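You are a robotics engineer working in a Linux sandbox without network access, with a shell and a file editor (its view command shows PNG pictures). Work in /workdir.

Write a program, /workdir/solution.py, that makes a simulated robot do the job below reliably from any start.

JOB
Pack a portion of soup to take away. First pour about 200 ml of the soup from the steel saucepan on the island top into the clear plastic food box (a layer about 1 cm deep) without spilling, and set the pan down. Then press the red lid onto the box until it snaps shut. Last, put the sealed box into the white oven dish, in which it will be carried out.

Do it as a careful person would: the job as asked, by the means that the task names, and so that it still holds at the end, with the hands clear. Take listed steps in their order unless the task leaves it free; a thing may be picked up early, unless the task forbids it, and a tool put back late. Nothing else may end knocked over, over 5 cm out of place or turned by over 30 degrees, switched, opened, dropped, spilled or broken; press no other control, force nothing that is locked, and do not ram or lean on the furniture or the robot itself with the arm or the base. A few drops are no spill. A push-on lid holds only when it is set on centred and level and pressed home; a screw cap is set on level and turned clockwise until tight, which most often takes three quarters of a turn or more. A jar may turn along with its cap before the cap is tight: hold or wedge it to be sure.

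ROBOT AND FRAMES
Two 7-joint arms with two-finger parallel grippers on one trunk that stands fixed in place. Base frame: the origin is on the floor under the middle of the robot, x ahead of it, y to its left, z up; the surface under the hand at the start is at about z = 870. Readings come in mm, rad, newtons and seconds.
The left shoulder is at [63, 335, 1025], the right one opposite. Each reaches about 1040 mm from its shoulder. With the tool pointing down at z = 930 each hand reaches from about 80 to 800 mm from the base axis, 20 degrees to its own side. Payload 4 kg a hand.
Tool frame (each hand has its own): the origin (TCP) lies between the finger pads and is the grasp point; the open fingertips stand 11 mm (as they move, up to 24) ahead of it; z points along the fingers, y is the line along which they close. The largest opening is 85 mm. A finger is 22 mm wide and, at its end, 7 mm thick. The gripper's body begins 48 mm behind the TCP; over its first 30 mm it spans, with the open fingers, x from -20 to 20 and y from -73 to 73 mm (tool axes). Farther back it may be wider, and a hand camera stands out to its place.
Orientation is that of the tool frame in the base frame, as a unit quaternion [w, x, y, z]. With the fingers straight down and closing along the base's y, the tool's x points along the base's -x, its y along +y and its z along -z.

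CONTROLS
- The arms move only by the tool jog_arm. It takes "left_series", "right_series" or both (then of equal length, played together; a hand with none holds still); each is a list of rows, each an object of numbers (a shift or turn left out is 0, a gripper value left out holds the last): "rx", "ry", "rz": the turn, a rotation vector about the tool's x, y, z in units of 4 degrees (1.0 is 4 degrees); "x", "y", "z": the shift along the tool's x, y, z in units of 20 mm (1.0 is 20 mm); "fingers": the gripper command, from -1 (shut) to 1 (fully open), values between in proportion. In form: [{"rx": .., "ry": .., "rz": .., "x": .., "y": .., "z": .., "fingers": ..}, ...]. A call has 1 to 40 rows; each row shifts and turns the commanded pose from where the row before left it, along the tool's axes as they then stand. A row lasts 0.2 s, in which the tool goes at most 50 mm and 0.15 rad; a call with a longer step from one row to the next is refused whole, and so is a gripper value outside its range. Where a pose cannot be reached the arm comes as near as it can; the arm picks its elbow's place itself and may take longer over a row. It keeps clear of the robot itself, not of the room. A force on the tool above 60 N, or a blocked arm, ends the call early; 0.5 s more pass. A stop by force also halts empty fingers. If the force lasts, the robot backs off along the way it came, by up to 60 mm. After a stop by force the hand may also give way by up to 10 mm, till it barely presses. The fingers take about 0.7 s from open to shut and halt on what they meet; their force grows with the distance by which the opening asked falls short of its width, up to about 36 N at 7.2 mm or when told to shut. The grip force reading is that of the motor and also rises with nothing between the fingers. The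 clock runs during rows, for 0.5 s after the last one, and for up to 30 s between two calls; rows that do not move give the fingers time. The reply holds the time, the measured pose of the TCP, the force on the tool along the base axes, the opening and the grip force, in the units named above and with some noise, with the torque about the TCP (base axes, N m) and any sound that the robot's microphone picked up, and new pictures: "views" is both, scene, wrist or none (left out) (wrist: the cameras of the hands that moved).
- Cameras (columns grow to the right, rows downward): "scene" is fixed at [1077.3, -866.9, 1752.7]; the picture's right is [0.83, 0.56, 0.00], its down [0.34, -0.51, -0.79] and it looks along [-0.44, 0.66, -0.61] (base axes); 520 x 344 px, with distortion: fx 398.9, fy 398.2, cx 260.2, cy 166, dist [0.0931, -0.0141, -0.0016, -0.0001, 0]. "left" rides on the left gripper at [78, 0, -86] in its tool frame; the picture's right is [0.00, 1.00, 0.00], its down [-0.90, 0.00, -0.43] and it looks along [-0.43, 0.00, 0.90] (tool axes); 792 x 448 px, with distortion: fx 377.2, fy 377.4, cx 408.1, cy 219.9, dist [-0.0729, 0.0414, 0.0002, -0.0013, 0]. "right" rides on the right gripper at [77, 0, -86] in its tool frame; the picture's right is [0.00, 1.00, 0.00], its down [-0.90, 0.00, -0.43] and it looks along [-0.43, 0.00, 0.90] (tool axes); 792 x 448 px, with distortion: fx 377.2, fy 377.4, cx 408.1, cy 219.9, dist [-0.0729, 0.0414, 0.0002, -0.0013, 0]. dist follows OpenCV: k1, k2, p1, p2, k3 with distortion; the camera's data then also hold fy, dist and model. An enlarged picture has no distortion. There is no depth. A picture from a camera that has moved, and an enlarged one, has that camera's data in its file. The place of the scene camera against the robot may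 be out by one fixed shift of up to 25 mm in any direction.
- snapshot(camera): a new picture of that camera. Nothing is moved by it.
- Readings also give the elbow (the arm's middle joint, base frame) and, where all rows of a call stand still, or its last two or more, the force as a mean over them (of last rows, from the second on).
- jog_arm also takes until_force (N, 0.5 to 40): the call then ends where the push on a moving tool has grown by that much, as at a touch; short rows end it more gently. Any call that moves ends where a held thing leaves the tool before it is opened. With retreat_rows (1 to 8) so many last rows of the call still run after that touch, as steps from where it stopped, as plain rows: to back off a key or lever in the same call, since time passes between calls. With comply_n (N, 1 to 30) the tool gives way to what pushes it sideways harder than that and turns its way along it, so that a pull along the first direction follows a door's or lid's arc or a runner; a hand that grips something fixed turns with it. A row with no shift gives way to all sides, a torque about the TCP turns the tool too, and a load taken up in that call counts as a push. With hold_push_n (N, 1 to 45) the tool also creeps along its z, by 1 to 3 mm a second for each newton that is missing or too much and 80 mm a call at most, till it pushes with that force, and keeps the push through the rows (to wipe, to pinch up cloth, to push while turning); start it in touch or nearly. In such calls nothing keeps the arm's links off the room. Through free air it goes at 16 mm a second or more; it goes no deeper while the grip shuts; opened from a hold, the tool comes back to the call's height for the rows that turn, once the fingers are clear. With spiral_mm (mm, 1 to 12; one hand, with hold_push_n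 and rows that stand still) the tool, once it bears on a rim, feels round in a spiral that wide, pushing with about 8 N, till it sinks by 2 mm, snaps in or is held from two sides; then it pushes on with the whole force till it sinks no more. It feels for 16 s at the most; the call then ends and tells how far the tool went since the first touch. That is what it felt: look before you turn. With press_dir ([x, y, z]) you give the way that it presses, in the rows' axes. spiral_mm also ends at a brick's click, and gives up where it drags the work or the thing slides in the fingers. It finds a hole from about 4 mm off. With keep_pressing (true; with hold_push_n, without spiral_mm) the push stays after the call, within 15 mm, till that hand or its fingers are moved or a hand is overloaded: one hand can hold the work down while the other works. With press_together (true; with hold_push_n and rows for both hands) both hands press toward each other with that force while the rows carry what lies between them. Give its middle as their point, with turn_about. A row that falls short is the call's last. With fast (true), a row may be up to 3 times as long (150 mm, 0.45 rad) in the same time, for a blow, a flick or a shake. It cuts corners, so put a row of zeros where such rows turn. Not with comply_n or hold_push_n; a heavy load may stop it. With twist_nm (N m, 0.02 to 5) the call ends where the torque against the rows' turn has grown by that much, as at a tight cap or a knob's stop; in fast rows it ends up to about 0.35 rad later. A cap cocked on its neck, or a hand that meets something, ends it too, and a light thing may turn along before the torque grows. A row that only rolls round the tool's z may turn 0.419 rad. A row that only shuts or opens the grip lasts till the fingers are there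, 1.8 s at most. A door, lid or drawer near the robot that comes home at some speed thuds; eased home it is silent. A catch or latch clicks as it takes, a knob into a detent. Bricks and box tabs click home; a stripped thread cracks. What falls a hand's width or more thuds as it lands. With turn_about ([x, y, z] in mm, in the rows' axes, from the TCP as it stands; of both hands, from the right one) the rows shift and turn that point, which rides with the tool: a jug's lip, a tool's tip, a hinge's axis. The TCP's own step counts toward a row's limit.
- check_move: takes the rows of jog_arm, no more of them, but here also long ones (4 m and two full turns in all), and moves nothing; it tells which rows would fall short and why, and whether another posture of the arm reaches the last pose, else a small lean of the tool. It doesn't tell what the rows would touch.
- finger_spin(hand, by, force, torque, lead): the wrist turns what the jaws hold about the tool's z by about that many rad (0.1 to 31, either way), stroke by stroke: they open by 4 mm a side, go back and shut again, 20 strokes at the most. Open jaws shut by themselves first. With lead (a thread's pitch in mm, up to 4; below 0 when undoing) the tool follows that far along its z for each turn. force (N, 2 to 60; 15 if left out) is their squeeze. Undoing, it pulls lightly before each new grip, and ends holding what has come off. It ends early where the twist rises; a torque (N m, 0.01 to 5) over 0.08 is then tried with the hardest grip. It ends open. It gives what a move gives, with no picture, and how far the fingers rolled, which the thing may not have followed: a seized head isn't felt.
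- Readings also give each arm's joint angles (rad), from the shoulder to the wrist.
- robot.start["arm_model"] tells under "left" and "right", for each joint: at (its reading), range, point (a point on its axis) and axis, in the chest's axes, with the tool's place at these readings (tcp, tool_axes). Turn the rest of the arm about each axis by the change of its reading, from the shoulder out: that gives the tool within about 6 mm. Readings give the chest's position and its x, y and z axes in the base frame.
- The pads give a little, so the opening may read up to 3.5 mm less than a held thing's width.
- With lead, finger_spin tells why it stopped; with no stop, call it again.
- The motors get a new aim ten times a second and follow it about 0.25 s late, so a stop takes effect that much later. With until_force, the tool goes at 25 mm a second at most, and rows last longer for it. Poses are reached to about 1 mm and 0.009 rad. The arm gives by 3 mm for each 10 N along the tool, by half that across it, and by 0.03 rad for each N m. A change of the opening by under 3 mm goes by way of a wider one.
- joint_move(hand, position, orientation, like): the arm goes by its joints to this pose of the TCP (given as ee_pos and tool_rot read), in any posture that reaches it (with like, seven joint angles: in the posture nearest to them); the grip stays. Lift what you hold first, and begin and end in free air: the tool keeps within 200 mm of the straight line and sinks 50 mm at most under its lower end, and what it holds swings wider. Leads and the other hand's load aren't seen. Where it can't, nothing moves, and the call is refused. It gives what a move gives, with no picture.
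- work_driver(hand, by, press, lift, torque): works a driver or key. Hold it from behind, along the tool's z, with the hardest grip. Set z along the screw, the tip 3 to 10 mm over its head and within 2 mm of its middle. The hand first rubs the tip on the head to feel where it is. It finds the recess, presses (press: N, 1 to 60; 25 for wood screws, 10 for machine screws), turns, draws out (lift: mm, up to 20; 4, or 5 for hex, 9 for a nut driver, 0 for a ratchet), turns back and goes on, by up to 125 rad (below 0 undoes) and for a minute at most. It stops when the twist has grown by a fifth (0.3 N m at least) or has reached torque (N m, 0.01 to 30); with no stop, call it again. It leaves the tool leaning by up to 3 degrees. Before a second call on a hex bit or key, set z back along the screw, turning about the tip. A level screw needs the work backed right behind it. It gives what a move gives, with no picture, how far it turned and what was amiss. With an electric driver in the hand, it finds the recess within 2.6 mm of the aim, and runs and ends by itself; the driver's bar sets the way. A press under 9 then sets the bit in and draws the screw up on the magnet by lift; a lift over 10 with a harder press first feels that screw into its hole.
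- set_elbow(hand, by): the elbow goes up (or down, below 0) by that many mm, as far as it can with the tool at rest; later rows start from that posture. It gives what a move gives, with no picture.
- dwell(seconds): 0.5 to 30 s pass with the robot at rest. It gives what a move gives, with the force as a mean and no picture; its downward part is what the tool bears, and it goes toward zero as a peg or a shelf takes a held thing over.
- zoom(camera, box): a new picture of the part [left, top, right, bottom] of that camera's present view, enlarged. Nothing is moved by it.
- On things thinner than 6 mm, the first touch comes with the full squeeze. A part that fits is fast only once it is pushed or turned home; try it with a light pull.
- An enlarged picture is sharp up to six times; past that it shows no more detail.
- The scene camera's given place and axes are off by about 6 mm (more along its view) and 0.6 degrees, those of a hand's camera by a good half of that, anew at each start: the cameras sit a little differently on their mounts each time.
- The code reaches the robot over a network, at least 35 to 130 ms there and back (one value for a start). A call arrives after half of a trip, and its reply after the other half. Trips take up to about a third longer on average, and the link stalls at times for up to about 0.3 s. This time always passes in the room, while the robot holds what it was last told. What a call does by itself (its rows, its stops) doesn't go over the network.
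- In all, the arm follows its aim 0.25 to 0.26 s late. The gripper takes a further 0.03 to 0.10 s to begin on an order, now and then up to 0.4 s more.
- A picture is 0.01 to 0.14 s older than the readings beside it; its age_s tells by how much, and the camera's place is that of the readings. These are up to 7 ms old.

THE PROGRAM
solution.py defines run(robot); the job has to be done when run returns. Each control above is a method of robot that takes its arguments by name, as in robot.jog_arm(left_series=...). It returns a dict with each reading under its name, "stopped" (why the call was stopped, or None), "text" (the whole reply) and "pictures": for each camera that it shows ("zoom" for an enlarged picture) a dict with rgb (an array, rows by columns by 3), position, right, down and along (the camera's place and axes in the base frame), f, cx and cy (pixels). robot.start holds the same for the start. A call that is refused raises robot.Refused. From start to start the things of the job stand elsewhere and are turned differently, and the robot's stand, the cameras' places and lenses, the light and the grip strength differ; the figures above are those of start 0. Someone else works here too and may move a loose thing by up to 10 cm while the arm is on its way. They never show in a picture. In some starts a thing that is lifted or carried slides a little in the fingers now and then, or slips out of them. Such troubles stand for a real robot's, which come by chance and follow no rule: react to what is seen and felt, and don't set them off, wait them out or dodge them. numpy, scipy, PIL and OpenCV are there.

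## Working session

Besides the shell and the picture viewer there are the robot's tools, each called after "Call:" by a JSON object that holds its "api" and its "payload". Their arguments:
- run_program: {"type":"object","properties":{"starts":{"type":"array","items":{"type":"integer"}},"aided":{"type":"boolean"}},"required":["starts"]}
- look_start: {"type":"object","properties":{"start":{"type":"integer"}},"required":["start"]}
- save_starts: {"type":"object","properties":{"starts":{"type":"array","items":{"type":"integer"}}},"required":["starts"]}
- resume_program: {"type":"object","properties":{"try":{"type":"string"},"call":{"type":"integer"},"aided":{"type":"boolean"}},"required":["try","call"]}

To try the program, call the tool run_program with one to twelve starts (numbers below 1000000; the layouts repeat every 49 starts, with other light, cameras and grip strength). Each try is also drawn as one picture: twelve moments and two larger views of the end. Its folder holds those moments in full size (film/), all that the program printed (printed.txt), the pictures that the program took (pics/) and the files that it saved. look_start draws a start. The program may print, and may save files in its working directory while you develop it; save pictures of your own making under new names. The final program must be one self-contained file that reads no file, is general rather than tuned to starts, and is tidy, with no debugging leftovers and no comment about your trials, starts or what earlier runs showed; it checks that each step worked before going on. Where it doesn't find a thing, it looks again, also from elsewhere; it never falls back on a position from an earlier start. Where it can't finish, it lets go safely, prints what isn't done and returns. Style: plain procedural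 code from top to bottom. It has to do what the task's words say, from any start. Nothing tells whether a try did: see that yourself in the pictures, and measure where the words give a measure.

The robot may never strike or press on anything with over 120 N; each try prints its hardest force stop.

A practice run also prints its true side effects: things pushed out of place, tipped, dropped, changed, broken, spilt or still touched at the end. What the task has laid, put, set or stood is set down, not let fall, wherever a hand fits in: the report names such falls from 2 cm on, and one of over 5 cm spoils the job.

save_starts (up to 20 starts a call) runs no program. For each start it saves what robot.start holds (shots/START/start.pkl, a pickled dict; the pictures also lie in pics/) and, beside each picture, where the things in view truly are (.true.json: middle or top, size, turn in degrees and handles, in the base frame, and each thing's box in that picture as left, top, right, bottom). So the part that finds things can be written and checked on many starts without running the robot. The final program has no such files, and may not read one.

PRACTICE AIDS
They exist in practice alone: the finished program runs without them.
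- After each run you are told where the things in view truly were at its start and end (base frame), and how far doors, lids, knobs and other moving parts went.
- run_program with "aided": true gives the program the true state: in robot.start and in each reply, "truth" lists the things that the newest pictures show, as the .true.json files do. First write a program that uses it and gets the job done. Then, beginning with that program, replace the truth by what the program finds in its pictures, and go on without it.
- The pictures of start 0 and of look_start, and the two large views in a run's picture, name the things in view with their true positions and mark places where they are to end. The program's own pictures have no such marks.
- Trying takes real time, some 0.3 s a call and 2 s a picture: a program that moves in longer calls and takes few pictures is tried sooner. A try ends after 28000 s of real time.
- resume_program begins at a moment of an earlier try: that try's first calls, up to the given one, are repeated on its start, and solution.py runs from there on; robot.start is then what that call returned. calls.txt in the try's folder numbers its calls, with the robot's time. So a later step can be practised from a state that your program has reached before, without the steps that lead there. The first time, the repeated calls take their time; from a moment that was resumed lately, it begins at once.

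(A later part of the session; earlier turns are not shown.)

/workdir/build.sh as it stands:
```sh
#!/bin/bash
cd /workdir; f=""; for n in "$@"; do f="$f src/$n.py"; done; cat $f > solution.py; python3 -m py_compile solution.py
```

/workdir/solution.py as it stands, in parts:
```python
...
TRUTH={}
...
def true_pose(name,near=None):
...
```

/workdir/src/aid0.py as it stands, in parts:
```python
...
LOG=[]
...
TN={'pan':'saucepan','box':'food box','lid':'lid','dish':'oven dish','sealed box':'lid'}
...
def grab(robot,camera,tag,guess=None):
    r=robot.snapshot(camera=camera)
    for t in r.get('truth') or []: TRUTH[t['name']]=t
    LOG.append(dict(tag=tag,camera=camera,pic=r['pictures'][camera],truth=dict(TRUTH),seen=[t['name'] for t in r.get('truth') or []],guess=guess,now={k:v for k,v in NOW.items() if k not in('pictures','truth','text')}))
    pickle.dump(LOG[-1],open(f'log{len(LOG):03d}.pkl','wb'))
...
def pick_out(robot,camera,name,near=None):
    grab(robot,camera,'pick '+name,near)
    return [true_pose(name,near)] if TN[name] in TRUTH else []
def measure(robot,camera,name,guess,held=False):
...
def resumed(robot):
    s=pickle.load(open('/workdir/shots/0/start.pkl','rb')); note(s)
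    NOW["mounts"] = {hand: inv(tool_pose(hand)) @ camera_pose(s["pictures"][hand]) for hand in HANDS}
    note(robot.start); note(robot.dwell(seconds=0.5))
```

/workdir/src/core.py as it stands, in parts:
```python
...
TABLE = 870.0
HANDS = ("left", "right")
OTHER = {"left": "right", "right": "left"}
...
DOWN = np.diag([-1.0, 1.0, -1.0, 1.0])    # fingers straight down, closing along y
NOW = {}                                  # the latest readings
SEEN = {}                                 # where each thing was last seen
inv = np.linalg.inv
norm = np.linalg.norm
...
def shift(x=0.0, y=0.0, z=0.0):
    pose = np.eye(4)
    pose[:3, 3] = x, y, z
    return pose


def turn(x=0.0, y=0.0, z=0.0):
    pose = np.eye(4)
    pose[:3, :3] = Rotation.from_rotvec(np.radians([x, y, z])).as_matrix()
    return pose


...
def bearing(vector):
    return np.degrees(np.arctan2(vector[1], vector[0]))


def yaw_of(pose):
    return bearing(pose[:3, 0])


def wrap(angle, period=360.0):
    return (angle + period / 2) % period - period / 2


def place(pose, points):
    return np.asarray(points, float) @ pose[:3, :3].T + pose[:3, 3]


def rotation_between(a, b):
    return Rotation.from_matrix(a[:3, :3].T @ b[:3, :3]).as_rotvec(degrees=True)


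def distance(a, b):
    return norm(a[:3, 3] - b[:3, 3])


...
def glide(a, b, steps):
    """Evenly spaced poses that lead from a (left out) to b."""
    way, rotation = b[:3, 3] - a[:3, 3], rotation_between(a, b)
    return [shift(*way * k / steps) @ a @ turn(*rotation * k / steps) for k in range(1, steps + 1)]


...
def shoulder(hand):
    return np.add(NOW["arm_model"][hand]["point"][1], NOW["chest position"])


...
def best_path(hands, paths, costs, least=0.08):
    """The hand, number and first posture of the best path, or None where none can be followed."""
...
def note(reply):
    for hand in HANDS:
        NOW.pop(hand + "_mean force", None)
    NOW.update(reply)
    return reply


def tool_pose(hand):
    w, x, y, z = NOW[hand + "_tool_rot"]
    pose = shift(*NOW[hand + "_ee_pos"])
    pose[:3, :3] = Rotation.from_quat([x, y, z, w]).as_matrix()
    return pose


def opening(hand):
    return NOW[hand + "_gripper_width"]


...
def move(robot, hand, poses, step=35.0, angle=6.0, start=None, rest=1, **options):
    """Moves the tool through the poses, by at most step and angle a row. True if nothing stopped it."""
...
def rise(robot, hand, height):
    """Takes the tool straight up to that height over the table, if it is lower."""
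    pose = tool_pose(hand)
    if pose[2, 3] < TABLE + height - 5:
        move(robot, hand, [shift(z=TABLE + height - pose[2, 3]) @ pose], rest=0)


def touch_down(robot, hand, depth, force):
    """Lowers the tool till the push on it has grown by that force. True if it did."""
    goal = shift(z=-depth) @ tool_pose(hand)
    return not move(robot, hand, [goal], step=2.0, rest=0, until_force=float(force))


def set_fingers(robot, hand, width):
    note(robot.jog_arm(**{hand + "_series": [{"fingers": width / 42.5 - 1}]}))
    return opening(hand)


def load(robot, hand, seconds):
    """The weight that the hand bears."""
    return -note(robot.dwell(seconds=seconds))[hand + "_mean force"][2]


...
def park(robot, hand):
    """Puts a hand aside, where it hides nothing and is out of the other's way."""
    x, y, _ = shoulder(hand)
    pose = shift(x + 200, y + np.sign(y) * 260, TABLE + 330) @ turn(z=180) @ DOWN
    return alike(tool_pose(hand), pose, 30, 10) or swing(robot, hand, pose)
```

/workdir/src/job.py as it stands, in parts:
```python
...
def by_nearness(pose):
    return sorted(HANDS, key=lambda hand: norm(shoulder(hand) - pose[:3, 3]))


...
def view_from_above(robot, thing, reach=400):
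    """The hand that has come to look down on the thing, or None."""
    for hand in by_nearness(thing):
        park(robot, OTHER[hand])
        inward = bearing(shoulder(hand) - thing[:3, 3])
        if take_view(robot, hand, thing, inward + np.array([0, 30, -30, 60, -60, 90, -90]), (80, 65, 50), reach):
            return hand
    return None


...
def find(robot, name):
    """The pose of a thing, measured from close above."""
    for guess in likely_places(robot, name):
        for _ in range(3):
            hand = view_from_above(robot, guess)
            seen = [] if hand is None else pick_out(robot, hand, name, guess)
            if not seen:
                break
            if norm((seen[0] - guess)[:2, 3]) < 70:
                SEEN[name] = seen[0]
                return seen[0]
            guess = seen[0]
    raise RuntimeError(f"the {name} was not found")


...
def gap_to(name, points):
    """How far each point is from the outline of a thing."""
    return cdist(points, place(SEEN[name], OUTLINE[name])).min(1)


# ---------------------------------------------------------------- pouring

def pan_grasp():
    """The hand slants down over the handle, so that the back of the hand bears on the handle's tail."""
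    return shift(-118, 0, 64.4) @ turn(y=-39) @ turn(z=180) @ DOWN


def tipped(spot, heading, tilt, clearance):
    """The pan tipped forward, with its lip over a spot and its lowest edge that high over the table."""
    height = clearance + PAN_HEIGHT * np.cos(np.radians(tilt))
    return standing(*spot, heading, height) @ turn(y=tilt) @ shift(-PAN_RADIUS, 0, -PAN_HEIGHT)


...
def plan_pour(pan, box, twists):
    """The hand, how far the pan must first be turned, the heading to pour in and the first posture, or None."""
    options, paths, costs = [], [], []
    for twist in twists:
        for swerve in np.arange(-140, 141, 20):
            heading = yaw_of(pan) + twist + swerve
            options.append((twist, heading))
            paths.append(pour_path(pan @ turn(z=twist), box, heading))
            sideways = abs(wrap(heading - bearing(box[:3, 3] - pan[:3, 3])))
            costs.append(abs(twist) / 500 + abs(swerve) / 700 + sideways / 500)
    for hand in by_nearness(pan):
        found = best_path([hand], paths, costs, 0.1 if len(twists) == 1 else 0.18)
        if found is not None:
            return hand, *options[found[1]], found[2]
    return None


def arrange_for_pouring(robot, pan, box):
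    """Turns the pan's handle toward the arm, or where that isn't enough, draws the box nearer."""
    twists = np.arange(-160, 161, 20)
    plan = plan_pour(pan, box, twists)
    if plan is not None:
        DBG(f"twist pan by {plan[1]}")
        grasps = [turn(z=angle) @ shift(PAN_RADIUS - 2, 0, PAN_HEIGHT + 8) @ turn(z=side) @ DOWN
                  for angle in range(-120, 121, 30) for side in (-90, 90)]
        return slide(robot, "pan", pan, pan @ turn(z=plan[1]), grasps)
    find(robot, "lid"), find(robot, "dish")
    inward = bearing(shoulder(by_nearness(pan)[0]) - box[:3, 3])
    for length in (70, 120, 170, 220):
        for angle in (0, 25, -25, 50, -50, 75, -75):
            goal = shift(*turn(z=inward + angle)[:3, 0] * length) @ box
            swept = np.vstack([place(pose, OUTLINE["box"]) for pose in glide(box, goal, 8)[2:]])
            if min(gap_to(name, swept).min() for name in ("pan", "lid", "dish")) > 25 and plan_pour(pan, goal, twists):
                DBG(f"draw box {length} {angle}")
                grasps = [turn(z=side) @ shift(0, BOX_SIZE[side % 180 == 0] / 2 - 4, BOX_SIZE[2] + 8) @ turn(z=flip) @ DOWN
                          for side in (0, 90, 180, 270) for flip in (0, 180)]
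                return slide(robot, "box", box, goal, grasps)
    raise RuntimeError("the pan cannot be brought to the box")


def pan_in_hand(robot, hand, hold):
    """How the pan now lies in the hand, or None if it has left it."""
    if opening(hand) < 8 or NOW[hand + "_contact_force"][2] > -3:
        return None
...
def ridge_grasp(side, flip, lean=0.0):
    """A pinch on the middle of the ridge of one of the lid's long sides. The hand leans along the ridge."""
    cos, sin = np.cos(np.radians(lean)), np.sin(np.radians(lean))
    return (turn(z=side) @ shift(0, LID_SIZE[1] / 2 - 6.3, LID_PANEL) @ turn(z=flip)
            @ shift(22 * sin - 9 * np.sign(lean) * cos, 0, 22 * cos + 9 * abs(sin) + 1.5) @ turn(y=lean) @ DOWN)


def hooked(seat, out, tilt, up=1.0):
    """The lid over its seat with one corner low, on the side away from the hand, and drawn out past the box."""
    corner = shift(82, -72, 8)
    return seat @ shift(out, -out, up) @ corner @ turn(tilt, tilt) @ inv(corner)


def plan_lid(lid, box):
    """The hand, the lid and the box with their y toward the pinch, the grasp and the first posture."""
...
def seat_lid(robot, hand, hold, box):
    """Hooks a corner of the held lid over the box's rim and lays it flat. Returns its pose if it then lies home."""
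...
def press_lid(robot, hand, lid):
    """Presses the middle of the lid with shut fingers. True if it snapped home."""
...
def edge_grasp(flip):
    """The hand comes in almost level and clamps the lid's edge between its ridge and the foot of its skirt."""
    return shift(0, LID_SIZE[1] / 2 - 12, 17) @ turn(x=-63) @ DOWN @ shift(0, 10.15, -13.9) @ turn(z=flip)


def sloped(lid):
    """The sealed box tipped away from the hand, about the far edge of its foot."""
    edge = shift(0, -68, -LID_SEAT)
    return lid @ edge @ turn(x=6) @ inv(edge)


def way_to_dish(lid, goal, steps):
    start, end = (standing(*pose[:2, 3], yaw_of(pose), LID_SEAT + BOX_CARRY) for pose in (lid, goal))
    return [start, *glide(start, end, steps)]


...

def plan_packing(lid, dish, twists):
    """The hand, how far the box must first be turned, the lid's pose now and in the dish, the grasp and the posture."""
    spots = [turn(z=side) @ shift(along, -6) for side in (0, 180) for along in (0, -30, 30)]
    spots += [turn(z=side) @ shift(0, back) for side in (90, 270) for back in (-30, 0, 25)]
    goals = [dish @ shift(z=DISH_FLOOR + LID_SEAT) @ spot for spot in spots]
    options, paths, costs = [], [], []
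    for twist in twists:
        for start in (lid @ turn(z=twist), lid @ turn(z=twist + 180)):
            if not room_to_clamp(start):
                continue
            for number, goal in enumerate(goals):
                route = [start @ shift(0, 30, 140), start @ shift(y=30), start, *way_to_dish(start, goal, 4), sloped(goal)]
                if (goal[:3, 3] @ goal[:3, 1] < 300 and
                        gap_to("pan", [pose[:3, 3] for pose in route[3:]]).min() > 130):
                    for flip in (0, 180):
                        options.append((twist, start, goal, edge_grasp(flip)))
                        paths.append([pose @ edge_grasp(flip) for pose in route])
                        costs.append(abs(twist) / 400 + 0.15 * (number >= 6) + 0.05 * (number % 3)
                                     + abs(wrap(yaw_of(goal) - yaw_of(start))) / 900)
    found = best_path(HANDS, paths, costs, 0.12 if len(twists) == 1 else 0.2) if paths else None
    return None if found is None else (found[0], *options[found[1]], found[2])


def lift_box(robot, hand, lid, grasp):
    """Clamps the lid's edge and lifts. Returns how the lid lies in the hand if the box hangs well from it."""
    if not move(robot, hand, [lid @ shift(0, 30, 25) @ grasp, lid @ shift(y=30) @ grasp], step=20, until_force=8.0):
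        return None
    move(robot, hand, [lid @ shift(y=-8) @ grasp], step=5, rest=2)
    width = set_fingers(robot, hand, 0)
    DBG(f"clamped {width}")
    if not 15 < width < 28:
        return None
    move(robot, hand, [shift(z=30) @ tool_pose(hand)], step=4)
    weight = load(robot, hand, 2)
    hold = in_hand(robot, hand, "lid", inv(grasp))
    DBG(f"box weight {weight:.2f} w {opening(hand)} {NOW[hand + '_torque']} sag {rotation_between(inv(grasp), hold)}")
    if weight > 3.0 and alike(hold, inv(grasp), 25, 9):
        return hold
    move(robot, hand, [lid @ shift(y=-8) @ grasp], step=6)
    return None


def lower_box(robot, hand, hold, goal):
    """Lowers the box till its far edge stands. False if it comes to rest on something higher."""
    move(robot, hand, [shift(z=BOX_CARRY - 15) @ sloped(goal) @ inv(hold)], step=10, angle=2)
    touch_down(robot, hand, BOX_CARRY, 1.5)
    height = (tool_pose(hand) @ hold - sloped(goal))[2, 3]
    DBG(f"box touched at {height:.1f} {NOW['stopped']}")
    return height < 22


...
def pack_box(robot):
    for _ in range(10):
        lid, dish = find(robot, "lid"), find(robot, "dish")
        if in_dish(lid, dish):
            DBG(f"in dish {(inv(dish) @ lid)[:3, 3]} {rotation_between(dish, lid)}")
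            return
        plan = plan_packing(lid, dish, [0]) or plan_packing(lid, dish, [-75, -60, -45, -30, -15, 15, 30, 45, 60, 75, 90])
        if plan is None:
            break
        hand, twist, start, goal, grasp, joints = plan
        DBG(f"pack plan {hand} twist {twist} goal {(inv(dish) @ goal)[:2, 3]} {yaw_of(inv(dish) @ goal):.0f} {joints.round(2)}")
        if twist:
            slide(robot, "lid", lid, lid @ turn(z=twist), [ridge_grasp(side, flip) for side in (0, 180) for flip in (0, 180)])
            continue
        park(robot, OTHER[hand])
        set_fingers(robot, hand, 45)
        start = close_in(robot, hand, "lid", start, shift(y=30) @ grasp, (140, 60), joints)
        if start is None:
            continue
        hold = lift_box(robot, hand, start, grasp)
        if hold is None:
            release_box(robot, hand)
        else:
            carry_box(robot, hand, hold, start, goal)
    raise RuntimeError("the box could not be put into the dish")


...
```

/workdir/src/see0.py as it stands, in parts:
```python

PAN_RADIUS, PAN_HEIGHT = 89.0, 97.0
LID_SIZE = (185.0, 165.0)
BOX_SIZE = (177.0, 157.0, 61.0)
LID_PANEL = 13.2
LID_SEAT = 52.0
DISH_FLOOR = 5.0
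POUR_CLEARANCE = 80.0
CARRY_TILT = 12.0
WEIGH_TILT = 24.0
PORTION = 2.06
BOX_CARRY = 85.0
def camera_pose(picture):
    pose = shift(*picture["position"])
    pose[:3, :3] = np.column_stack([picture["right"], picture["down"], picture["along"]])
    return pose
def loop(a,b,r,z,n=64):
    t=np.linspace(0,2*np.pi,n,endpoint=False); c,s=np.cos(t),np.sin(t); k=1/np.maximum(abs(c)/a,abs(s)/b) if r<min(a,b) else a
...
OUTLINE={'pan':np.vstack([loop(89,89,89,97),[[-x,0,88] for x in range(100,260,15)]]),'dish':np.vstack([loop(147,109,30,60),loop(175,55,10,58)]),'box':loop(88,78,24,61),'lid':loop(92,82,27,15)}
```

```bash
cd /workdir && python3 - <<'EOF'
s=open('/workdir/src/job.py').read()
s=s.replace('''    return cdist(points, place(SEEN[name], OUTLINE[name])).min(1)
''','''    return cdist(points, place(SEEN[name], OUTLINE[name])).min(1)


def can_slide(pose, goal, others):
    """Whether the box stays clear of the other things, and between places where things have stood on the table."""
    swept = np.vstack([place(way, OUTLINE["lid"]) for way in glide(pose, goal, 8)[2:]])
    swept[:, 2] = TABLE + 55
    hull = cv2.convexHull(np.float32(FOOTING))
    return (cv2.pointPolygonTest(hull, goal[:2, 3].tolist(), True) > -20
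            and all(gap_to(name, swept).min() > (45 if name != "dish" else 12) for name in others))


def nearby(pose, lengths):
    return [shift(*turn(z=angle)[:3, 0] * length) @ pose for length in lengths for angle in range(0, 360, 30)]
''')
s=s.replace('''                SEEN[name] = seen[0]
''','''                SEEN[name] = seen[0]
                FOOTING.append(seen[0][:2, 3])
''')
a=s.index("    inward = bearing(shoulder(by_nearness(pan)"); b=s.index('    raise RuntimeError("the pan cannot be brought')
s=s[:a]+'''    grasps = [turn(z=side) @ shift(0, BOX_SIZE[side % 180 == 0] / 2 - 4, BOX_SIZE[2] + 8) @ turn(z=flip) @ DOWN
              for side in (0, 90, 180, 270) for flip in (0, 180)]
    arm = shift(*shoulder(by_nearness(pan)[0]))
    for goal in nearby(box, (70, 120, 170, 220)):
        if distance(goal, arm) < distance(box, arm) - 50 and can_slide(box, goal, ("pan", "lid", "dish")):
            if plan_pour(pan, goal, twists) is not None:
                DBG(f"draw box {(goal-box)[:2,3]}")
                return slide(robot, "box", box, goal, grasps)
'''+s[b:]
s=s.replace("0.1 if len(twists) == 1 else 0.18","0.08 if len(twists) == 1 else 0.15")
a=s.index("def plan_packing"); b=s.index("def lift_box")
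s=s[:a]+'''def plan_packing(starts, dish, least):
    """The hand, the lid's pose to start from and its pose in the dish, the grasp and the first posture, or None."""
    spots = [turn(z=side) @ shift(along, -6) for side in (0, 180) for along in (0, -30, 30)]
    spots += [turn(z=side) @ shift(0, back) for side in (90, 270) for back in (-30, 0, 25)]
    options, paths, costs = [], [], []
    for start in filter(room_to_clamp, [lid @ turn(z=side) for lid in starts for side in (0, 180)]):
        for number, spot in enumerate(spots):
            goal = dish @ shift(z=DISH_FLOOR + LID_SEAT) @ spot
            route = [start @ shift(0, 30, 140), start @ shift(y=30), start, *way_to_dish(start, goal, 4), sloped(goal)]
            for flip in (0, 180):
                options.append((start, goal, edge_grasp(flip)))
                paths.append([pose @ edge_grasp(flip) for pose in route])
                costs.append(abs(wrap(yaw_of(start) - yaw_of(SEEN["lid"]), 180)) / 400 + 0.15 * (number >= 6)
                             + 0.05 * (number % 3) + abs(wrap(yaw_of(goal) - yaw_of(start))) / 900)
    found = best_path(HANDS, paths, costs, least) if paths else None
    return None if found is None else (found[0], *options[found[1]], found[2])


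def arrange_for_packing(robot, lid, dish):
    """Turns and slides the sealed box till a hand can get at one of its long edges."""
    for spot in [lid, *nearby(lid, (60, 120))]:
        starts = [spot @ turn(z=twist) for twist in range(-75, 91, 15)]
        plan = plan_packing([start for start in starts if can_slide(lid, start, ("pan", "dish"))], dish, 0.2)
        if plan is not None:
            twist = wrap(yaw_of(plan[1]) - yaw_of(lid), 180)
            DBG(f"arrange box {(spot-lid)[:2,3]} twist {twist:.0f}")
            grasps = [ridge_grasp(side, flip) for side in (0, 180) for flip in (0, 180)]
            return slide(robot, "lid", lid, spot @ turn(z=twist), grasps)
    raise RuntimeError("no hand can take the box to the dish")


'''+s[b:]
a=s.index("        plan = plan_packing(lid, dish, [0])"); b=s.index("        park(robot, OTHER[hand])\n        set_fingers(robot, hand, 45)")
s=s[:a]+'''        plan = plan_packing([lid], dish, 0.1)
        if plan is None:
            arrange_for_packing(robot, lid, dish)
            continue
        hand, start, goal, grasp, joints = plan
        DBG(f"pack plan {hand} goal {(inv(dish) @ goal)[:2, 3]} {yaw_of(inv(dish) @ goal):.0f} {joints.round(2)}")
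'''+s[b:]
s=s.replace("    move(robot, hand, [shift(z=BOX_CARRY - 15) @ sloped(goal) @ inv(hold)], step=10, angle=2)\n    touch_down(robot, hand, BOX_CARRY, 1.5)","    move(robot, hand, [shift(z=75) @ sloped(goal) @ inv(hold)], step=10, angle=2)\n    touch_down(robot, hand, 90, 1.5)")
open('/workdir/src/job.py','w').write(s)
s=open('/workdir/src/core.py').read()
s=s.replace("inv = np.linalg.inv","FOOTING = []                              # all the spots where things have stood\ninv = np.linalg.inv")
open('/workdir/src/core.py','w').write(s)
s=open('/workdir/src/see0.py').read()
s=s.replace("BOX_CARRY = 85.0","BOX_CARRY = 112.0")
open('/workdir/src/see0.py','w').write(s)
EOF
cat > plantest.py <<'EOF'
import sys,time,json,pickle
exec(open('solution.py').read())
what=sys.argv[1]
def find(r,n): return SEEN[n]
def DBG(s):
    global out; out+=s+'; '
def slide(robot,name,pose,goal,grasps):
    paths = [[shift(z=130) @ pose @ grasp] + [way @ grasp for way in [pose, *glide(pose, goal, 6)]] for grasp in grasps]
    f=best_path(HANDS, paths, np.zeros(len(paths)))
    DBG('SLIDE IMPOSSIBLE' if f is None else f[0][0]); SEEN[name]=goal
for i in (list(map(int,sys.argv[2:])) or range(49)):
    s=pickle.load(open(f'shots/{i}/start.pkl','rb')); note(s)
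    for t in json.load(open(f'shots/{i}/pics/000_scene.true.json'))['things']: TRUTH[t['name']]=t
    for n in ('pan','box','lid','dish'): SEEN[n]=true_pose(n)
    FOOTING[:]=[SEEN[n][:2,3] for n in SEEN]
    t0=time.time(); out=f'{i} '
    try:
        for k in range(4):
            p=plan_pour(SEEN['pan'],SEEN['box'],[0])
            if p: break
            arrange_for_pouring(None,SEEN['pan'],SEEN['box'])
        out+=f'pour {p[0][0]} {wrap(p[2]):.0f} | '
        p=plan_lid(SEEN['lid'],SEEN['box']); out+=f'lid {p[0][0]} {np.degrees(np.arccos(-p[3][2,2])):.0f} | '
        SEEN['lid']=SEEN['box']@shift(z=52); dish=SEEN['dish']
        for k in range(4):
            p=plan_packing([SEEN['lid']],dish,0.1)
            if p: break
            arrange_for_packing(None,SEEN['lid'],dish)
        out+=f"pack {p[0][0]} {wrap(yaw_of(p[1])-90):.0f}>{wrap(yaw_of(p[2])-90):.0f} {'AB'[round(yaw_of(inv(dish)@p[2])/90)%2]}"
    except RuntimeError as e: out+='FAIL '+str(e)
    print(out,f'({time.time()-t0:.0f})',flush=True)
EOF
./build.sh core see0 aid0 job && (OMP_NUM_THREADS=1 timeout 570 python3 plantest.py a $(seq 0 24) > /tmp/p1.txt & OMP_NUM_THREADS=1 timeout 570 python3 plantest.py a $(seq 25 48) > /tmp/p2.txt; wait; cat /tmp/p1.txt /tmp/p2.txt)
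```

```text
0 pour r 86 | lid l 0 | arrange box [0. 0.] twist 75; l; pack l -103>-39 A (5)
1 twist pan by -40; r; pour r 95 | lid l 0 | arrange box [0. 0.] twist 60; l; pack l -136>-54 B (7)
2 pour r 98 | lid l 0 | pack r 96>79 A (2)
3 pour r 50 | lid l 0 | arrange box [0. 0.] twist 60; r; pack l -101>-18 B (3)
4 pour r 54 | lid l 0 | arrange box [0. 0.] twist 60; l; pack l -130>-25 A (4)
5 twist pan by -40; r; pour r 94 | lid l 0 | arrange box [0. 0.] twist -75; r; pack l -91>-61 A (7)
6 twist pan by -140; r; pour r 86 | lid l 0 | pack l -113>-6 B (4)
7 twist pan by -140; r; pour r 107 | lid l 0 | arrange box [0. 0.] twist -75; l; pack l -95>-92 A (7)
8 pour r 102 | lid l 0 | pack l -129>-15 A (1)
9 pour r 104 | lid l 0 | arrange box [0. 0.] twist 15; r; pack l -130>13 A (5)
10 twist pan by -40; r; pour r 86 | lid l 0 | arrange box [0. 0.] twist -60; l; pack r 109>6 B (7)
11 twist pan by -40; r; pour r 58 | lid l 0 | arrange box [0. 0.] twist -75; l; pack l -89>-43 A (5)
12 pour r 91 | lid l 0 | arrange box [0. 0.] twist 60; r; pack l -108>-64 A (4)
13 pour l -125 | lid r 0 | arrange box [0. 0.] twist 75; l; pack l -116>-1 B (4)
14 twist pan by -60; r; pour r 84 | lid l 0 | arrange box [0. 0.] twist -60; l; pack l -84>-41 A (5)
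15 pour r 82 | lid l 0 | arrange box [0. 0.] twist 60; r; pack r 83>59 A (4)
16 pour l 84 | lid l 0 | arrange box [0. 0.] twist 60; l; pack l -82>22 B (3)
17 pour r 97 | lid r 0 | pack l -83>-5 B (1)
18 pour r 106 | lid l 0 | arrange box [0. 0.] twist -60; l; pack r 117>53 A (5)
19 pour r 103 | lid l 0 | pack l -105>14 A (1)
20 pour r 107 | lid l 0 | arrange box [0. 0.] twist -45; l; pack r 102>5 B (5)
21 draw box [-120.    0.]; r; pour r 66 | lid r 0 | pack r 90>-7 A (10)
22 draw box [-120.    0.]; r; pour r 85 | lid l 0 | arrange box [0. 0.] twist -75; r; pack l -70>-62 A (12)
23 pour r 74 | lid r 0 | arrange box [0. 0.] twist -30; r; pack l -90>-25 B (3)
24 pour r 112 | lid l 0 | arrange box [60.  0.] twist -45; r; pack r -47>-8 B (2)
25 twist pan by -160; r; pour r 52 | lid r 0 | arrange box [0. 0.] twist -60; r; pack r -50>10 B (8)
26 twist pan by -80; r; pour r 95 | lid l 0 | pack l -111>-34 A (3)
27 twist pan by -60; r; pour r 92 | lid l 0 | arrange box [0. 0.] twist -60; l; pack r 119>32 A (9)
28 twist pan by 40; r; pour l -89 | lid l 0 | pack l 33>-49 A (4)
29 pour r 97 | lid l 0 | pack r 106>13 B (2)
30 twist pan by -40; r; pour r 97 | lid l 0 | pack l -96>-26 A (4)
31 twist pan by -100; r; pour r 81 | lid l 0 | arrange box [0. 0.] twist 45; l; pack r 78>10 B (8)
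32 twist pan by -100; r; pour r 83 | lid l 0 | pack l 22>8 B (4)
33 twist pan by 120; r; pour r 52 | lid l 0 | pack r 114>29 A (5)
34 draw box [-60.6 -35. ]; r; twist pan by -40; r; pour r 107 | lid r 0 | arrange box [0. 0.] twist -60; l; pack r 105>77 B (12)
35 pour r 62 | lid l 0 | pack l 10>-14 B (1)
36 twist pan by -20; r; pour r 97 | lid r 0 | pack l -81>-29 A (4)
37 twist pan by 80; r; pour r 86 | lid l 0 | pack l -114>-57 A (3)
38 twist pan by 160; r; pour l -90 | lid l 0 | arrange box [ 60.  103.9] twist 60; l; pack l -81>-57 A (4)
39 twist pan by -80; r; pour r 95 | lid l 0 | pack l -105>-21 B (4)
40 pour r 111 | lid l 0 | pack r 134>15 B (1)
41 pour r 102 | lid l 0 | pack l -95>-58 B (1)
42 pour r 124 | lid l 0 | arrange box [0. 0.] twist -45; l; pack r 122>51 A (4)
43 twist pan by -140; r; pour r 121 | lid l 0 | pack l -125>-63 B (4)
44 pour r -41 | lid r 0 | arrange box [0. 0.] twist 30; r; pack l -124>-12 A (5)
45 draw box [-110.  -190.5]; l; twist pan by -40; r; pour r 92 | lid r 0 | arrange box [0. 0.] twist 30; r; pack r 83>34 B (15)
46 pour r 109 | lid l 0 | arrange box [0. 0.] twist 45; r; pack l -131>16 A (3)
47 pour r 98 | lid l 0 | pack l -106>-54 A (1)
48 twist pan by -120; r; pour r 122 | lid l 0 | arrange box [0. 0.] twist -60; l; pack r 117>60 A (5)
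```

Call:
{"api": "run_program", "payload": {"starts": [2,7,21,25], "aided": true}}

```text
start 2: the program ran to its end; ended at 460 s after 224 calls; force stops 0; side effects: none; picture: runs/036_start2/film.png
truly, at the start (base frame, mm): saucepan middle [397.0, -564.0, 919.0], turned 178.0 degrees; food box middle [353.0, -113.0, 900.0], turned -174.0 degrees; oven dish middle [750.0, 97.0, 900.0], turned -11.0 degrees; lid middle [340.0, 270.0, 883.0], turned 180.0 degrees
truly, at the end (base frame, mm): saucepan middle [397.0, -563.0, 919.0], turned 179.0 degrees; food box middle [374.0, -174.0, 900.0], turned -171.0 degrees; oven dish middle [750.0, 97.0, 900.0], turned -11.0 degrees
truly, parts that move: island upper wide drawer slides from 0 (shut) to 430 (open) mm: 0 at the start, 0 to 0 on the way, 0 at the end
25s plan right heading 98 pan yaw -2 [ 0.  -0.2  1.   2.1 -0.6  0.8  1.3]
50s    rel pitch 51.3 w 22.4 g 10.3
53s    rel pitch 41.5 w 20.9 g 20.3
124s dosed {'poured': 1.9299999999999997, 'full': 12.02}
173s lid plan left [-0.9 -0.  -1.4  1.8 -0.   1.3 -0.4]
209s lid height 52.4 tcp 959.7
216s press from 959.0
223s pressed to 958.5 heard None F [-2.3, 10.0, 37.6]
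237s lid plan right [ 0.1  0.1 -0.3  1.6  0.   1.5 -0.3]
283s lid plan right [ 0.2  0.1 -0.2  1.6  0.   1.5 -0.2]
327s lid plan right [ 0.3  0.1 -0.   1.6  0.   1.5 -0.2]
371s lid plan right [ 0.4  0.1  0.1  1.6 -0.   1.5 -0.1]
415s lid plan right [ 0.4  0.1  0.1  1.6 -0.   1.5 -0.1]
Not done: sealing the box, putting the box into the dish (the lid did not snap shut).

start 7: the program ran to its end; ended at 389 s after 197 calls; force stops 0; side effects: none; picture: runs/036_start7/film.png
truly, at the start (base frame, mm): saucepan middle [573.0, -510.0, 919.0], turned 7.0 degrees; food box middle [400.0, 78.0, 900.0], turned -110.0 degrees; oven dish middle [599.0, -164.0, 900.0], turned 178.0 degrees; lid middle [390.0, 320.0, 883.0], turned 180.0 degrees
truly, at the end (base frame, mm): saucepan middle [454.0, -595.0, 919.0], turned -116.0 degrees; food box middle [598.0, -177.0, 906.0], turned 178.0 degrees; oven dish middle [599.0, -164.0, 900.0], turned 178.0 degrees
22s twist pan by -120
22s slide pan right grasp 5
47s slid w 6.1 F [-0.6, 0.0, 4.1] None
68s plan right heading 104 pan yaw 64 [-1.   0.6  0.1  1.1 -0.6  1.8  2.2]
92s    rel pitch 51.3 w 22.8 g 35.6
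168s dosed {'poured': 1.870000000000001, 'full': 12.06}
206s lid plan left [ 0.4  0.   0.1  1.8  0.   1.3 -0.3]
247s lid height 52.7 tcp 959.5
254s press from 958.9
256s pressed to 957.5 heard snap F [-2.4, 1.9, 14.5]
280s arrange box [0. 0.] twist -75
280s slide lid left grasp 2
305s slid w 11.7 F [-1.6, -0.3, 4.5] None
325s pack plan left goal [ 0. -6.] -0 [-0.4  0.4 -0.   1.8 -0.9  1.6  0.8]
344s clamped 20.6
348s    lid tilt 2 off [ 0.2 -1.9  2.5] boxtilt 2
348s box weight 3.54 w 20.6 [0.33, -0.06, 0.02] sag [0. 0. 0.]
355s    lid tilt 3 off [-0.5 -1.5  2.6] boxtilt 3
355s carried True None w 20.6
367s box touched at -5.0 stopped in row 4 (left hand): the force on the tool changed by as much as was asked; the commanded pose now lies on the row's line, as far along as the tool got
369s hand on rim
374s released F [-1.2, -3.3, 1.4] None
386s in dish [ -0.5 -13.   58.5] [0. 0. 0.]

start 21: the program ran to its end; ended at 92 s after 44 calls; force stops 0; side effects: none; picture: runs/036_start21/film.png
truly, at the start (base frame, mm): saucepan middle [570.0, -653.0, 919.0], turned -154.0 degrees; food box middle [741.0, -214.0, 900.0], turned -180.0 degrees; oven dish middle [726.0, 125.0, 900.0], turned 83.0 degrees; lid middle [440.0, 270.0, 883.0], turned 180.0 degrees
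truly, at the end (base frame, mm): saucepan middle [570.0, -653.0, 919.0], turned -154.0 degrees; food box middle [741.0, -214.0, 900.0], turned -180.0 degrees; oven dish middle [726.0, 125.0, 900.0], turned 83.0 degrees
Not done: pouring the soup, sealing the box, putting the box into the dish (the lid was not found).

start 25: the program ran to its end; ended at 63 s after 31 calls; force stops 0; side effects: none; picture: runs/036_start25/film.png
truly, at the start (base frame, mm): saucepan middle [551.0, -659.0, 919.0], turned 12.0 degrees; food box middle [548.0, -239.0, 900.0], turned -80.0 degrees; oven dish middle [850.0, -28.0, 900.0], turned 10.0 degrees; lid middle [440.0, 220.0, 883.0], turned 180.0 degrees
truly, at the end (base frame, mm): saucepan middle [496.0, -598.0, 919.0], turned 81.0 degrees; food box middle [548.0, -239.0, 900.0], turned -80.0 degrees; oven dish middle [850.0, -28.0, 900.0], turned 10.0 degrees
26s twist pan by 80
26s slide pan right grasp 8
45s slid w 10.2 F [2.3, 0.0, 2.8] None
57s plan right heading -59 pan yaw -99 [-0.   0.4  0.1  1.5  0.7  1.3 -1.8]
Not done: pouring the soup, sealing the box, putting the box into the dish (the box cannot be watched).
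```

```bash
cd /workdir && python3 - <<'EOF'
import pickle,glob
for r in ['036_start21','036_start2']:
    for f in sorted(glob.glob(f'runs/{r}/log*.pkl')):
        d=pickle.load(open(f,'rb'))
        if 'hold' in d['tag']: continue
        l=d['truth'].get('lid'); b=d['truth'].get('food box')
        print(f[-7:-4],d['tag'],d['camera'],[s[:4] for s in d['seen']], l and (l['centre'],l['yaw'],l['tilt']), b and (b['centre'],b['yaw']))
EOF
```

```text
001 pick box scene ['sauc', 'food', 'oven'] None ([741.0, -214.0, 900.0], -180.0)
002 pick box right ['sauc', 'food', 'oven'] None ([741.0, -214.0, 900.0], -180.0)
003 pick pan scene ['sauc', 'food', 'oven'] None ([741.0, -214.0, 900.0], -180.0)
004 pick pan right ['sauc', 'food', 'oven'] None ([741.0, -214.0, 900.0], -180.0)
005 pick lid scene ['sauc', 'food', 'oven'] None ([741.0, -214.0, 900.0], -180.0)
006 pick lid right ['sauc', 'food', 'oven'] None ([741.0, -214.0, 900.0], -180.0)
007 pick lid right ['sauc', 'food', 'oven'] None ([741.0, -214.0, 900.0], -180.0)
008 pick lid left ['sauc', 'food', 'oven'] None ([741.0, -214.0, 900.0], -180.0)
009 pick lid right ['sauc', 'food', 'oven'] None ([741.0, -214.0, 900.0], -180.0)
010 pick lid left ['sauc', 'food', 'oven'] None ([741.0, -214.0, 900.0], -180.0)
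011 pick lid right ['sauc', 'food', 'oven'] None ([741.0, -214.0, 900.0], -180.0)
012 pick lid left ['sauc', 'food', 'oven'] None ([741.0, -214.0, 900.0], -180.0)
013 pick lid right ['sauc', 'food', 'oven'] None ([741.0, -214.0, 900.0], -180.0)
001 pick box scene ['sauc', 'food', 'oven'] None ([353.0, -113.0, 900.0], -174.0)
002 pick box right ['sauc', 'food', 'oven'] None ([353.0, -113.0, 900.0], -174.0)
003 pick pan scene ['sauc', 'food', 'oven'] None ([353.0, -113.0, 900.0], -174.0)
004 pick pan right ['sauc', 'food', 'oven'] None ([353.0, -113.0, 900.0], -174.0)
005 measure pan right ['sauc', 'food', 'oven', 'lid'] ([340.0, 270.0, 883.0], 180.0, 4) ([353.0, -113.0, 900.0], -174.0)
006 measure pan right ['sauc', 'food', 'oven', 'lid'] ([340.0, 270.0, 883.0], 180.0, 4) ([353.0, -113.0, 900.0], -174.0)
010 measure box left ['sauc', 'food', 'oven', 'lid'] ([340.0, 270.0, 883.0], 180.0, 4) ([353.0, -113.0, 900.0], -174.0)
012 measure box left ['sauc', 'food', 'oven', 'lid'] ([340.0, 270.0, 883.0], 180.0, 4) ([353.0, -113.0, 900.0], -174.0)
033 pick lid scene ['sauc', 'food', 'oven'] ([340.0, 270.0, 883.0], 180.0, 4) ([353.0, -113.0, 900.0], -174.0)
034 pick lid left ['sauc', 'food', 'oven', 'lid'] ([340.0, 270.0, 883.0], 180.0, 4) ([353.0, -113.0, 900.0], -174.0)
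035 pick box right ['sauc', 'food', 'oven'] ([340.0, 270.0, 883.0], 180.0, 4) ([353.0, -113.0, 900.0], -174.0)
036 measure lid left ['sauc', 'food', 'oven', 'lid'] ([340.0, 270.0, 883.0], 180.0, 4) ([353.0, -113.0, 900.0], -174.0)
037 measure lid left ['sauc', 'food', 'oven', 'lid'] ([340.0, 270.0, 883.0], 180.0, 4) ([353.0, -113.0, 900.0], -174.0)
038 measure box right ['sauc', 'food', 'oven', 'lid'] ([352.0, -113.0, 999.0], -174.0, 1) ([353.0, -113.0, 900.0], -174.0)
039 held lid right ['sauc', 'food', 'oven', 'lid'] ([345.0, -106.0, 963.0], -174.0, 6) ([353.0, -113.0, 900.0], -174.0)
040 pick lid right ['sauc', 'food', 'oven', 'lid'] ([366.0, -126.0, 931.0], -173.0, 0) ([366.0, -126.0, 900.0], -174.0)
041 measure lid right ['sauc', 'food', 'oven', 'lid'] ([366.0, -126.0, 931.0], -173.0, 0) ([366.0, -126.0, 900.0], -174.0)
042 measure lid right ['sauc', 'food', 'oven', 'lid'] ([366.0, -126.0, 931.0], -173.0, 0) ([366.0, -126.0, 900.0], -174.0)
043 measure box left ['sauc', 'food', 'oven', 'lid'] ([366.0, -139.0, 931.0], -172.0, 0) ([366.0, -139.0, 900.0], -172.0)
044 pick lid right ['sauc', 'food', 'oven', 'lid'] ([366.0, -139.0, 931.0], -172.0, 0) ([366.0, -139.0, 900.0], -172.0)
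045 measure lid right ['sauc', 'food', 'oven', 'lid'] ([366.0, -139.0, 931.0], -172.0, 0) ([366.0, -139.0, 900.0], -172.0)
046 measure lid right ['sauc', 'food', 'oven', 'lid'] ([366.0, -139.0, 931.0], -172.0, 0) ([366.0, -139.0, 900.0], -172.0)
047 measure box left ['sauc', 'food', 'oven', 'lid'] ([367.0, -147.0, 931.0], -172.0, 0) ([367.0, -147.0, 900.0], -172.0)
048 pick lid right ['sauc', 'food', 'oven', 'lid'] ([367.0, -147.0, 931.0], -172.0, 0) ([367.0, -147.0, 900.0], -172.0)
049 measure lid right ['sauc', 'food', 'oven', 'lid'] ([367.0, -147.0, 931.0], -172.0, 0) ([367.0, -147.0, 900.0], -172.0)
050 measure lid right ['sauc', 'food', 'oven', 'lid'] ([367.0, -147.0, 931.0], -172.0, 0) ([367.0, -147.0, 900.0], -172.0)
051 measure box left ['sauc', 'food', 'oven', 'lid'] ([370.0, -158.0, 931.0], -172.0, 0) ([370.0, -158.0, 900.0], -172.0)
052 pick lid right ['sauc', 'food', 'oven', 'lid'] ([370.0, -158.0, 931.0], -172.0, 0) ([370.0, -158.0, 900.0], -172.0)
053 measure lid right ['sauc', 'food', 'oven', 'lid'] ([370.0, -158.0, 931.0], -172.0, 0) ([370.0, -158.0, 900.0], -172.0)
054 measure lid right ['sauc', 'food', 'oven', 'lid'] ([370.0, -158.0, 931.0], -172.0, 0) ([370.0, -158.0, 900.0], -172.0)
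055 measure box left ['sauc', 'food', 'oven', 'lid'] ([370.0, -160.0, 931.0], -172.0, 0) ([370.0, -161.0, 900.0], -172.0)
056 pick lid right ['sauc', 'food', 'oven', 'lid'] ([370.0, -160.0, 931.0], -172.0, 0) ([370.0, -161.0, 900.0], -172.0)
057 measure lid right ['sauc', 'food', 'oven', 'lid'] ([370.0, -160.0, 931.0], -172.0, 0) ([370.0, -161.0, 900.0], -172.0)
058 measure lid right ['sauc', 'food', 'oven', 'lid'] ([370.0, -160.0, 931.0], -172.0, 0) ([370.0, -161.0, 900.0], -172.0)
059 measure box left ['sauc', 'food', 'oven', 'lid'] ([374.0, -173.0, 931.0], -171.0, 0) ([374.0, -174.0, 900.0], -171.0)
```

View /workdir/runs/036_start2/film.png

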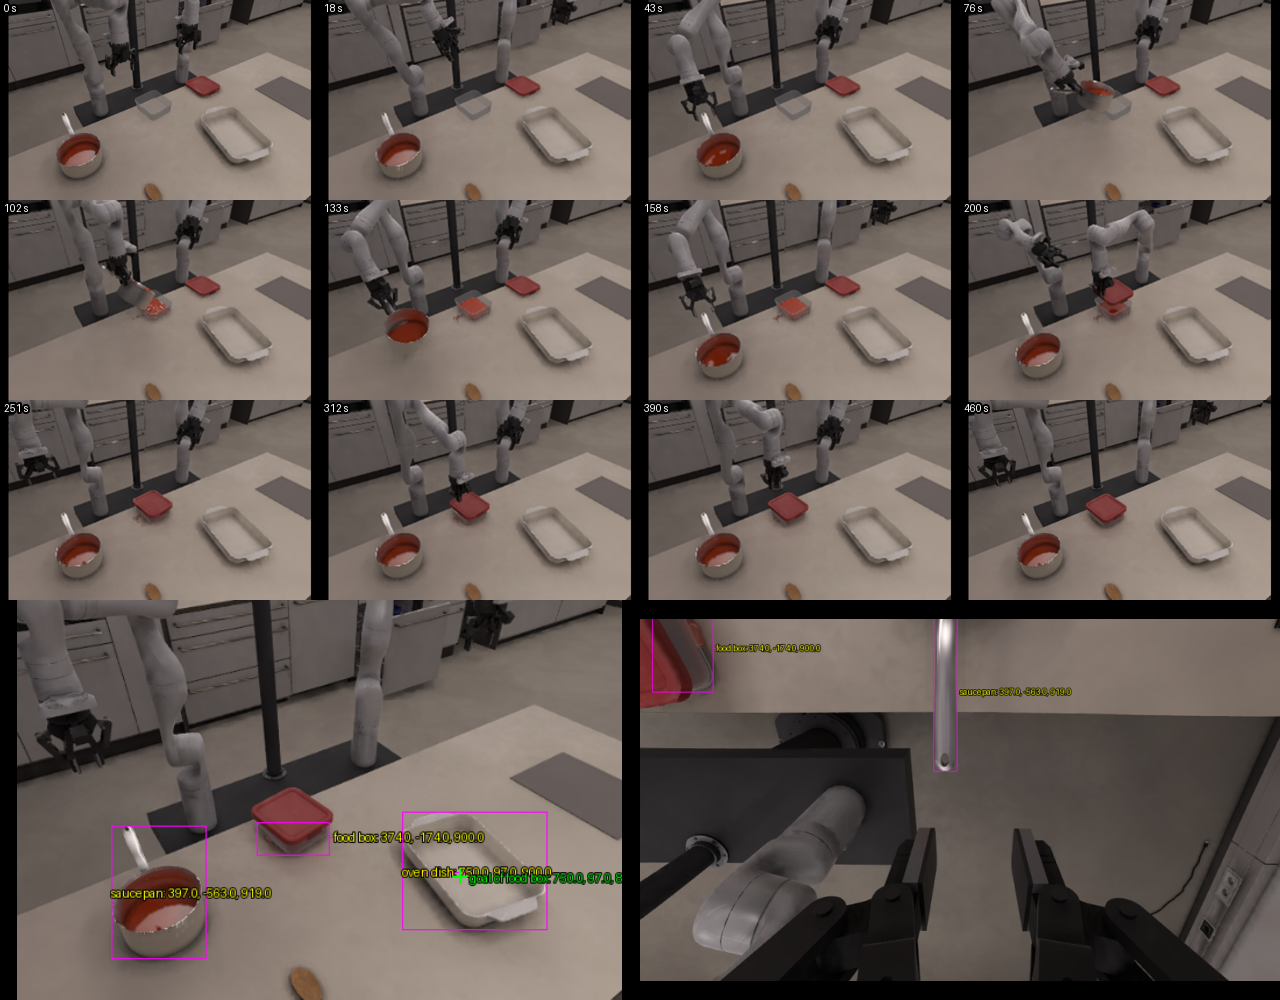

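```bash
cd /workdir && awk '$2>170 && $2<226' runs/036_start2/calls.txt | tr '\n' ';'; cat >> src/aid0.py <<'EOF'
_note=note
def note(reply):
    _note(reply)
    if reply.get('heard'): DBG(f"HEARD {reply['heard']}")
    return reply
EOF
python3 - <<'EOF'
s=open('/workdir/src/aid0.py').read()
s=s.replace("    return [true_pose(name,near)] if TN[name] in TRUTH else []","""    if 'lid' not in TRUTH: TRUTH['lid']=[t for t in robot.start['truth'] if t['name']=='lid'][0]
    if name=='lid' and 'lid' not in LOG[-1]['seen'] and TRUTH['lid']['centre'][2]>900:
        b=TRUTH['food box']; TRUTH['lid']=dict(TRUTH['lid'],centre=np.add(b['centre'],[0,0,29]),yaw=b['yaw']); LOG[-1]['truth']=dict(TRUTH); pickle.dump(LOG[-1],open(f'log{len(LOG):03d}.pkl','wb'))
    return [true_pose(name,near)]""")
open('/workdir/src/aid0.py','w').write(s)
EOF
cat > src/t1.py <<'EOF'
def run(robot):
    resumed(robot)
    grab(robot,'left','x'); SEEN['box']=true_pose('box'); print(TRUTH['lid'])
    lid=true_pose('lid',SEEN['box']); hand='left'
    if (inv(lid)@tool_pose(hand))[1,3]<0: lid=lid@turn(z=180)
    box=true_pose('box',lid)
    _move=move
    def mv(*a,**k):
        r=_move(*a,**k); print('  mv',NOW['left_ee_pos'],NOW['left_contact_force'],opening('left')); return r
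    globals()['move']=mv
    grasp=min([ridge_grasp(0,f) for f in (0,180)],key=lambda g:norm(rotation_between(lid@g,tool_pose(hand))))
    s=seat_lid(robot,hand,inv(grasp),box)
    grab(robot,'left','x'); print(TRUTH['lid'],TRUTH['food box'])
    set_fingers(robot, hand, 34); rise(robot, hand, 125)
    grab(robot,'left','x'); print(TRUTH['lid'],TRUTH['food box'])
    press_lid(robot,hand,s)
EOF
./build.sh core see0 aid0 job t1
```

```text
89 173.4 s joint_move;90 173.5 s snapshot;91 174.9 s jog_arm;92 178.1 s joint_move;93 179.7 s jog_arm;94 184.2 s joint_move;95 185.2 s jog_arm;96 185.3 s snapshot;97 186.6 s jog_arm;98 186.7 s snapshot;99 188.1 s jog_arm;100 192.2 s jog_arm;101 193.4 s jog_arm;102 199.9 s jog_arm;103 200.0 s snapshot;104 201.8 s jog_arm;105 201.8 s snapshot;106 208.0 s jog_arm;107 209.2 s jog_arm;108 210.2 s jog_arm;109 211.2 s jog_arm;110 212.3 s jog_arm;111 213.9 s jog_arm;112 215.8 s jog_arm;113 216.8 s jog_arm;114 217.7 s jog_arm;115 218.7 s jog_arm;116 219.6 s jog_arm;117 220.6 s jog_arm;118 221.5 s jog_arm;119 222.5 s jog_arm;120 223.4 s jog_arm;121 225.0 s jog_arm;122 225.7 s jog_arm;
```

```bash
cd /workdir && cat > src/t1.py <<'EOF'
def run(robot):
    resumed(robot); hand='left'
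    def st(tag):
        grab(robot,'right',tag); l,b=TRUTH['lid'],TRUTH['food box']; print(tag,NOW['left_ee_pos'],NOW['left_contact_force'],l['centre'],l['yaw'],l['tilt'],b['centre'],b['yaw'])
    st('start')
    lid=true_pose('lid',true_pose('box'))
    if (inv(lid)@tool_pose(hand))[1,3]<0: lid=lid@turn(z=180)
    seat=true_pose('box',lid)@shift(z=52)
    hold=inv(min([ridge_grasp(0,f) for f in (0,180)],key=lambda g:norm(rotation_between(lid@g,tool_pose(hand)))))
    route = [hooked(seat, 7, 4.5, 15), hooked(seat, 7, 4.5), *[hooked(seat, -7 - k, 4.5 - 0.75 * k) for k in range(7)]]
    move(robot, hand, [pose @ inv(hold) for pose in route], step=3); st('hooked')
    touch_down(robot, hand, 8, 2.5); st('touched')
    s=tool_pose(hand)@hold
    set_fingers(robot, hand, 34); st('open'); rise(robot, hand, 125); st('up')
    press_lid(robot,hand,s); st('pressed')
EOF
./build.sh core see0 aid0 job t1
```

```text
(no output)
```

Call:
{"api": "resume_program", "payload": {"try": "036_start2", "call": 105, "aided": true}}

```text
start 2: the program ran to its end; ended at 226 s after 23 calls; force stops 0; side effects: none; picture: runs/037_start2/film.png
truly, at the start (base frame, mm): saucepan middle [397.0, -564.0, 919.0], turned 178.0 degrees; food box middle [353.0, -113.0, 900.0], turned -174.0 degrees; oven dish middle [750.0, 97.0, 900.0], turned -11.0 degrees; lid middle [340.0, 270.0, 883.0], turned 180.0 degrees
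truly, at the end (base frame, mm): saucepan middle [397.0, -565.0, 919.0], turned 177.0 degrees; food box middle [367.0, -125.0, 900.0], turned -174.0 degrees; oven dish middle [750.0, 97.0, 900.0], turned -11.0 degrees; lid middle [367.0, -125.0, 931.0], turned -174.0 degrees
truly, parts that move: island upper wide drawer slides from 0 (shut) to 430 (open) mm: 0 at the start, 0 to 0 on the way, 0 at the end
start [351.1, -180.2, 997.7] [-0.4, 0.0, -1.3] [345.0, -107.0, 963.0] -174.0 6 [353.0, -113.0, 900.0] -174.0
hooked [375.4, -200.7, 960.6] [-0.5, 0.3, -0.7] [367.0, -125.0, 931.0] -174.0 1 [367.0, -125.0, 900.0] -174.0
touched [375.4, -200.5, 959.3] [-0.6, 0.1, -0.4] [367.0, -125.0, 931.0] -174.0 0 [367.0, -125.0, 900.0] -174.0
211s HEARD snap
open [375.4, -200.5, 959.3] [-0.6, 0.4, 0.5] [367.0, -124.0, 931.0] -174.0 0 [367.0, -125.0, 900.0] -174.0
up [375.5, -200.2, 994.9] [-0.2, 1.0, 0.8] [367.0, -124.0, 931.0] -174.0 0 [367.0, -125.0, 900.0] -174.0
217s press from 959.0
225s pressed to 958.5 heard None F [-2.5, 8.0, 34.1]
pressed [368.9, -125.5, 1048.4] [0.3, 0.0, 0.1] [367.0, -125.0, 931.0] -174.0 0 [367.0, -125.0, 900.0] -174.0
```

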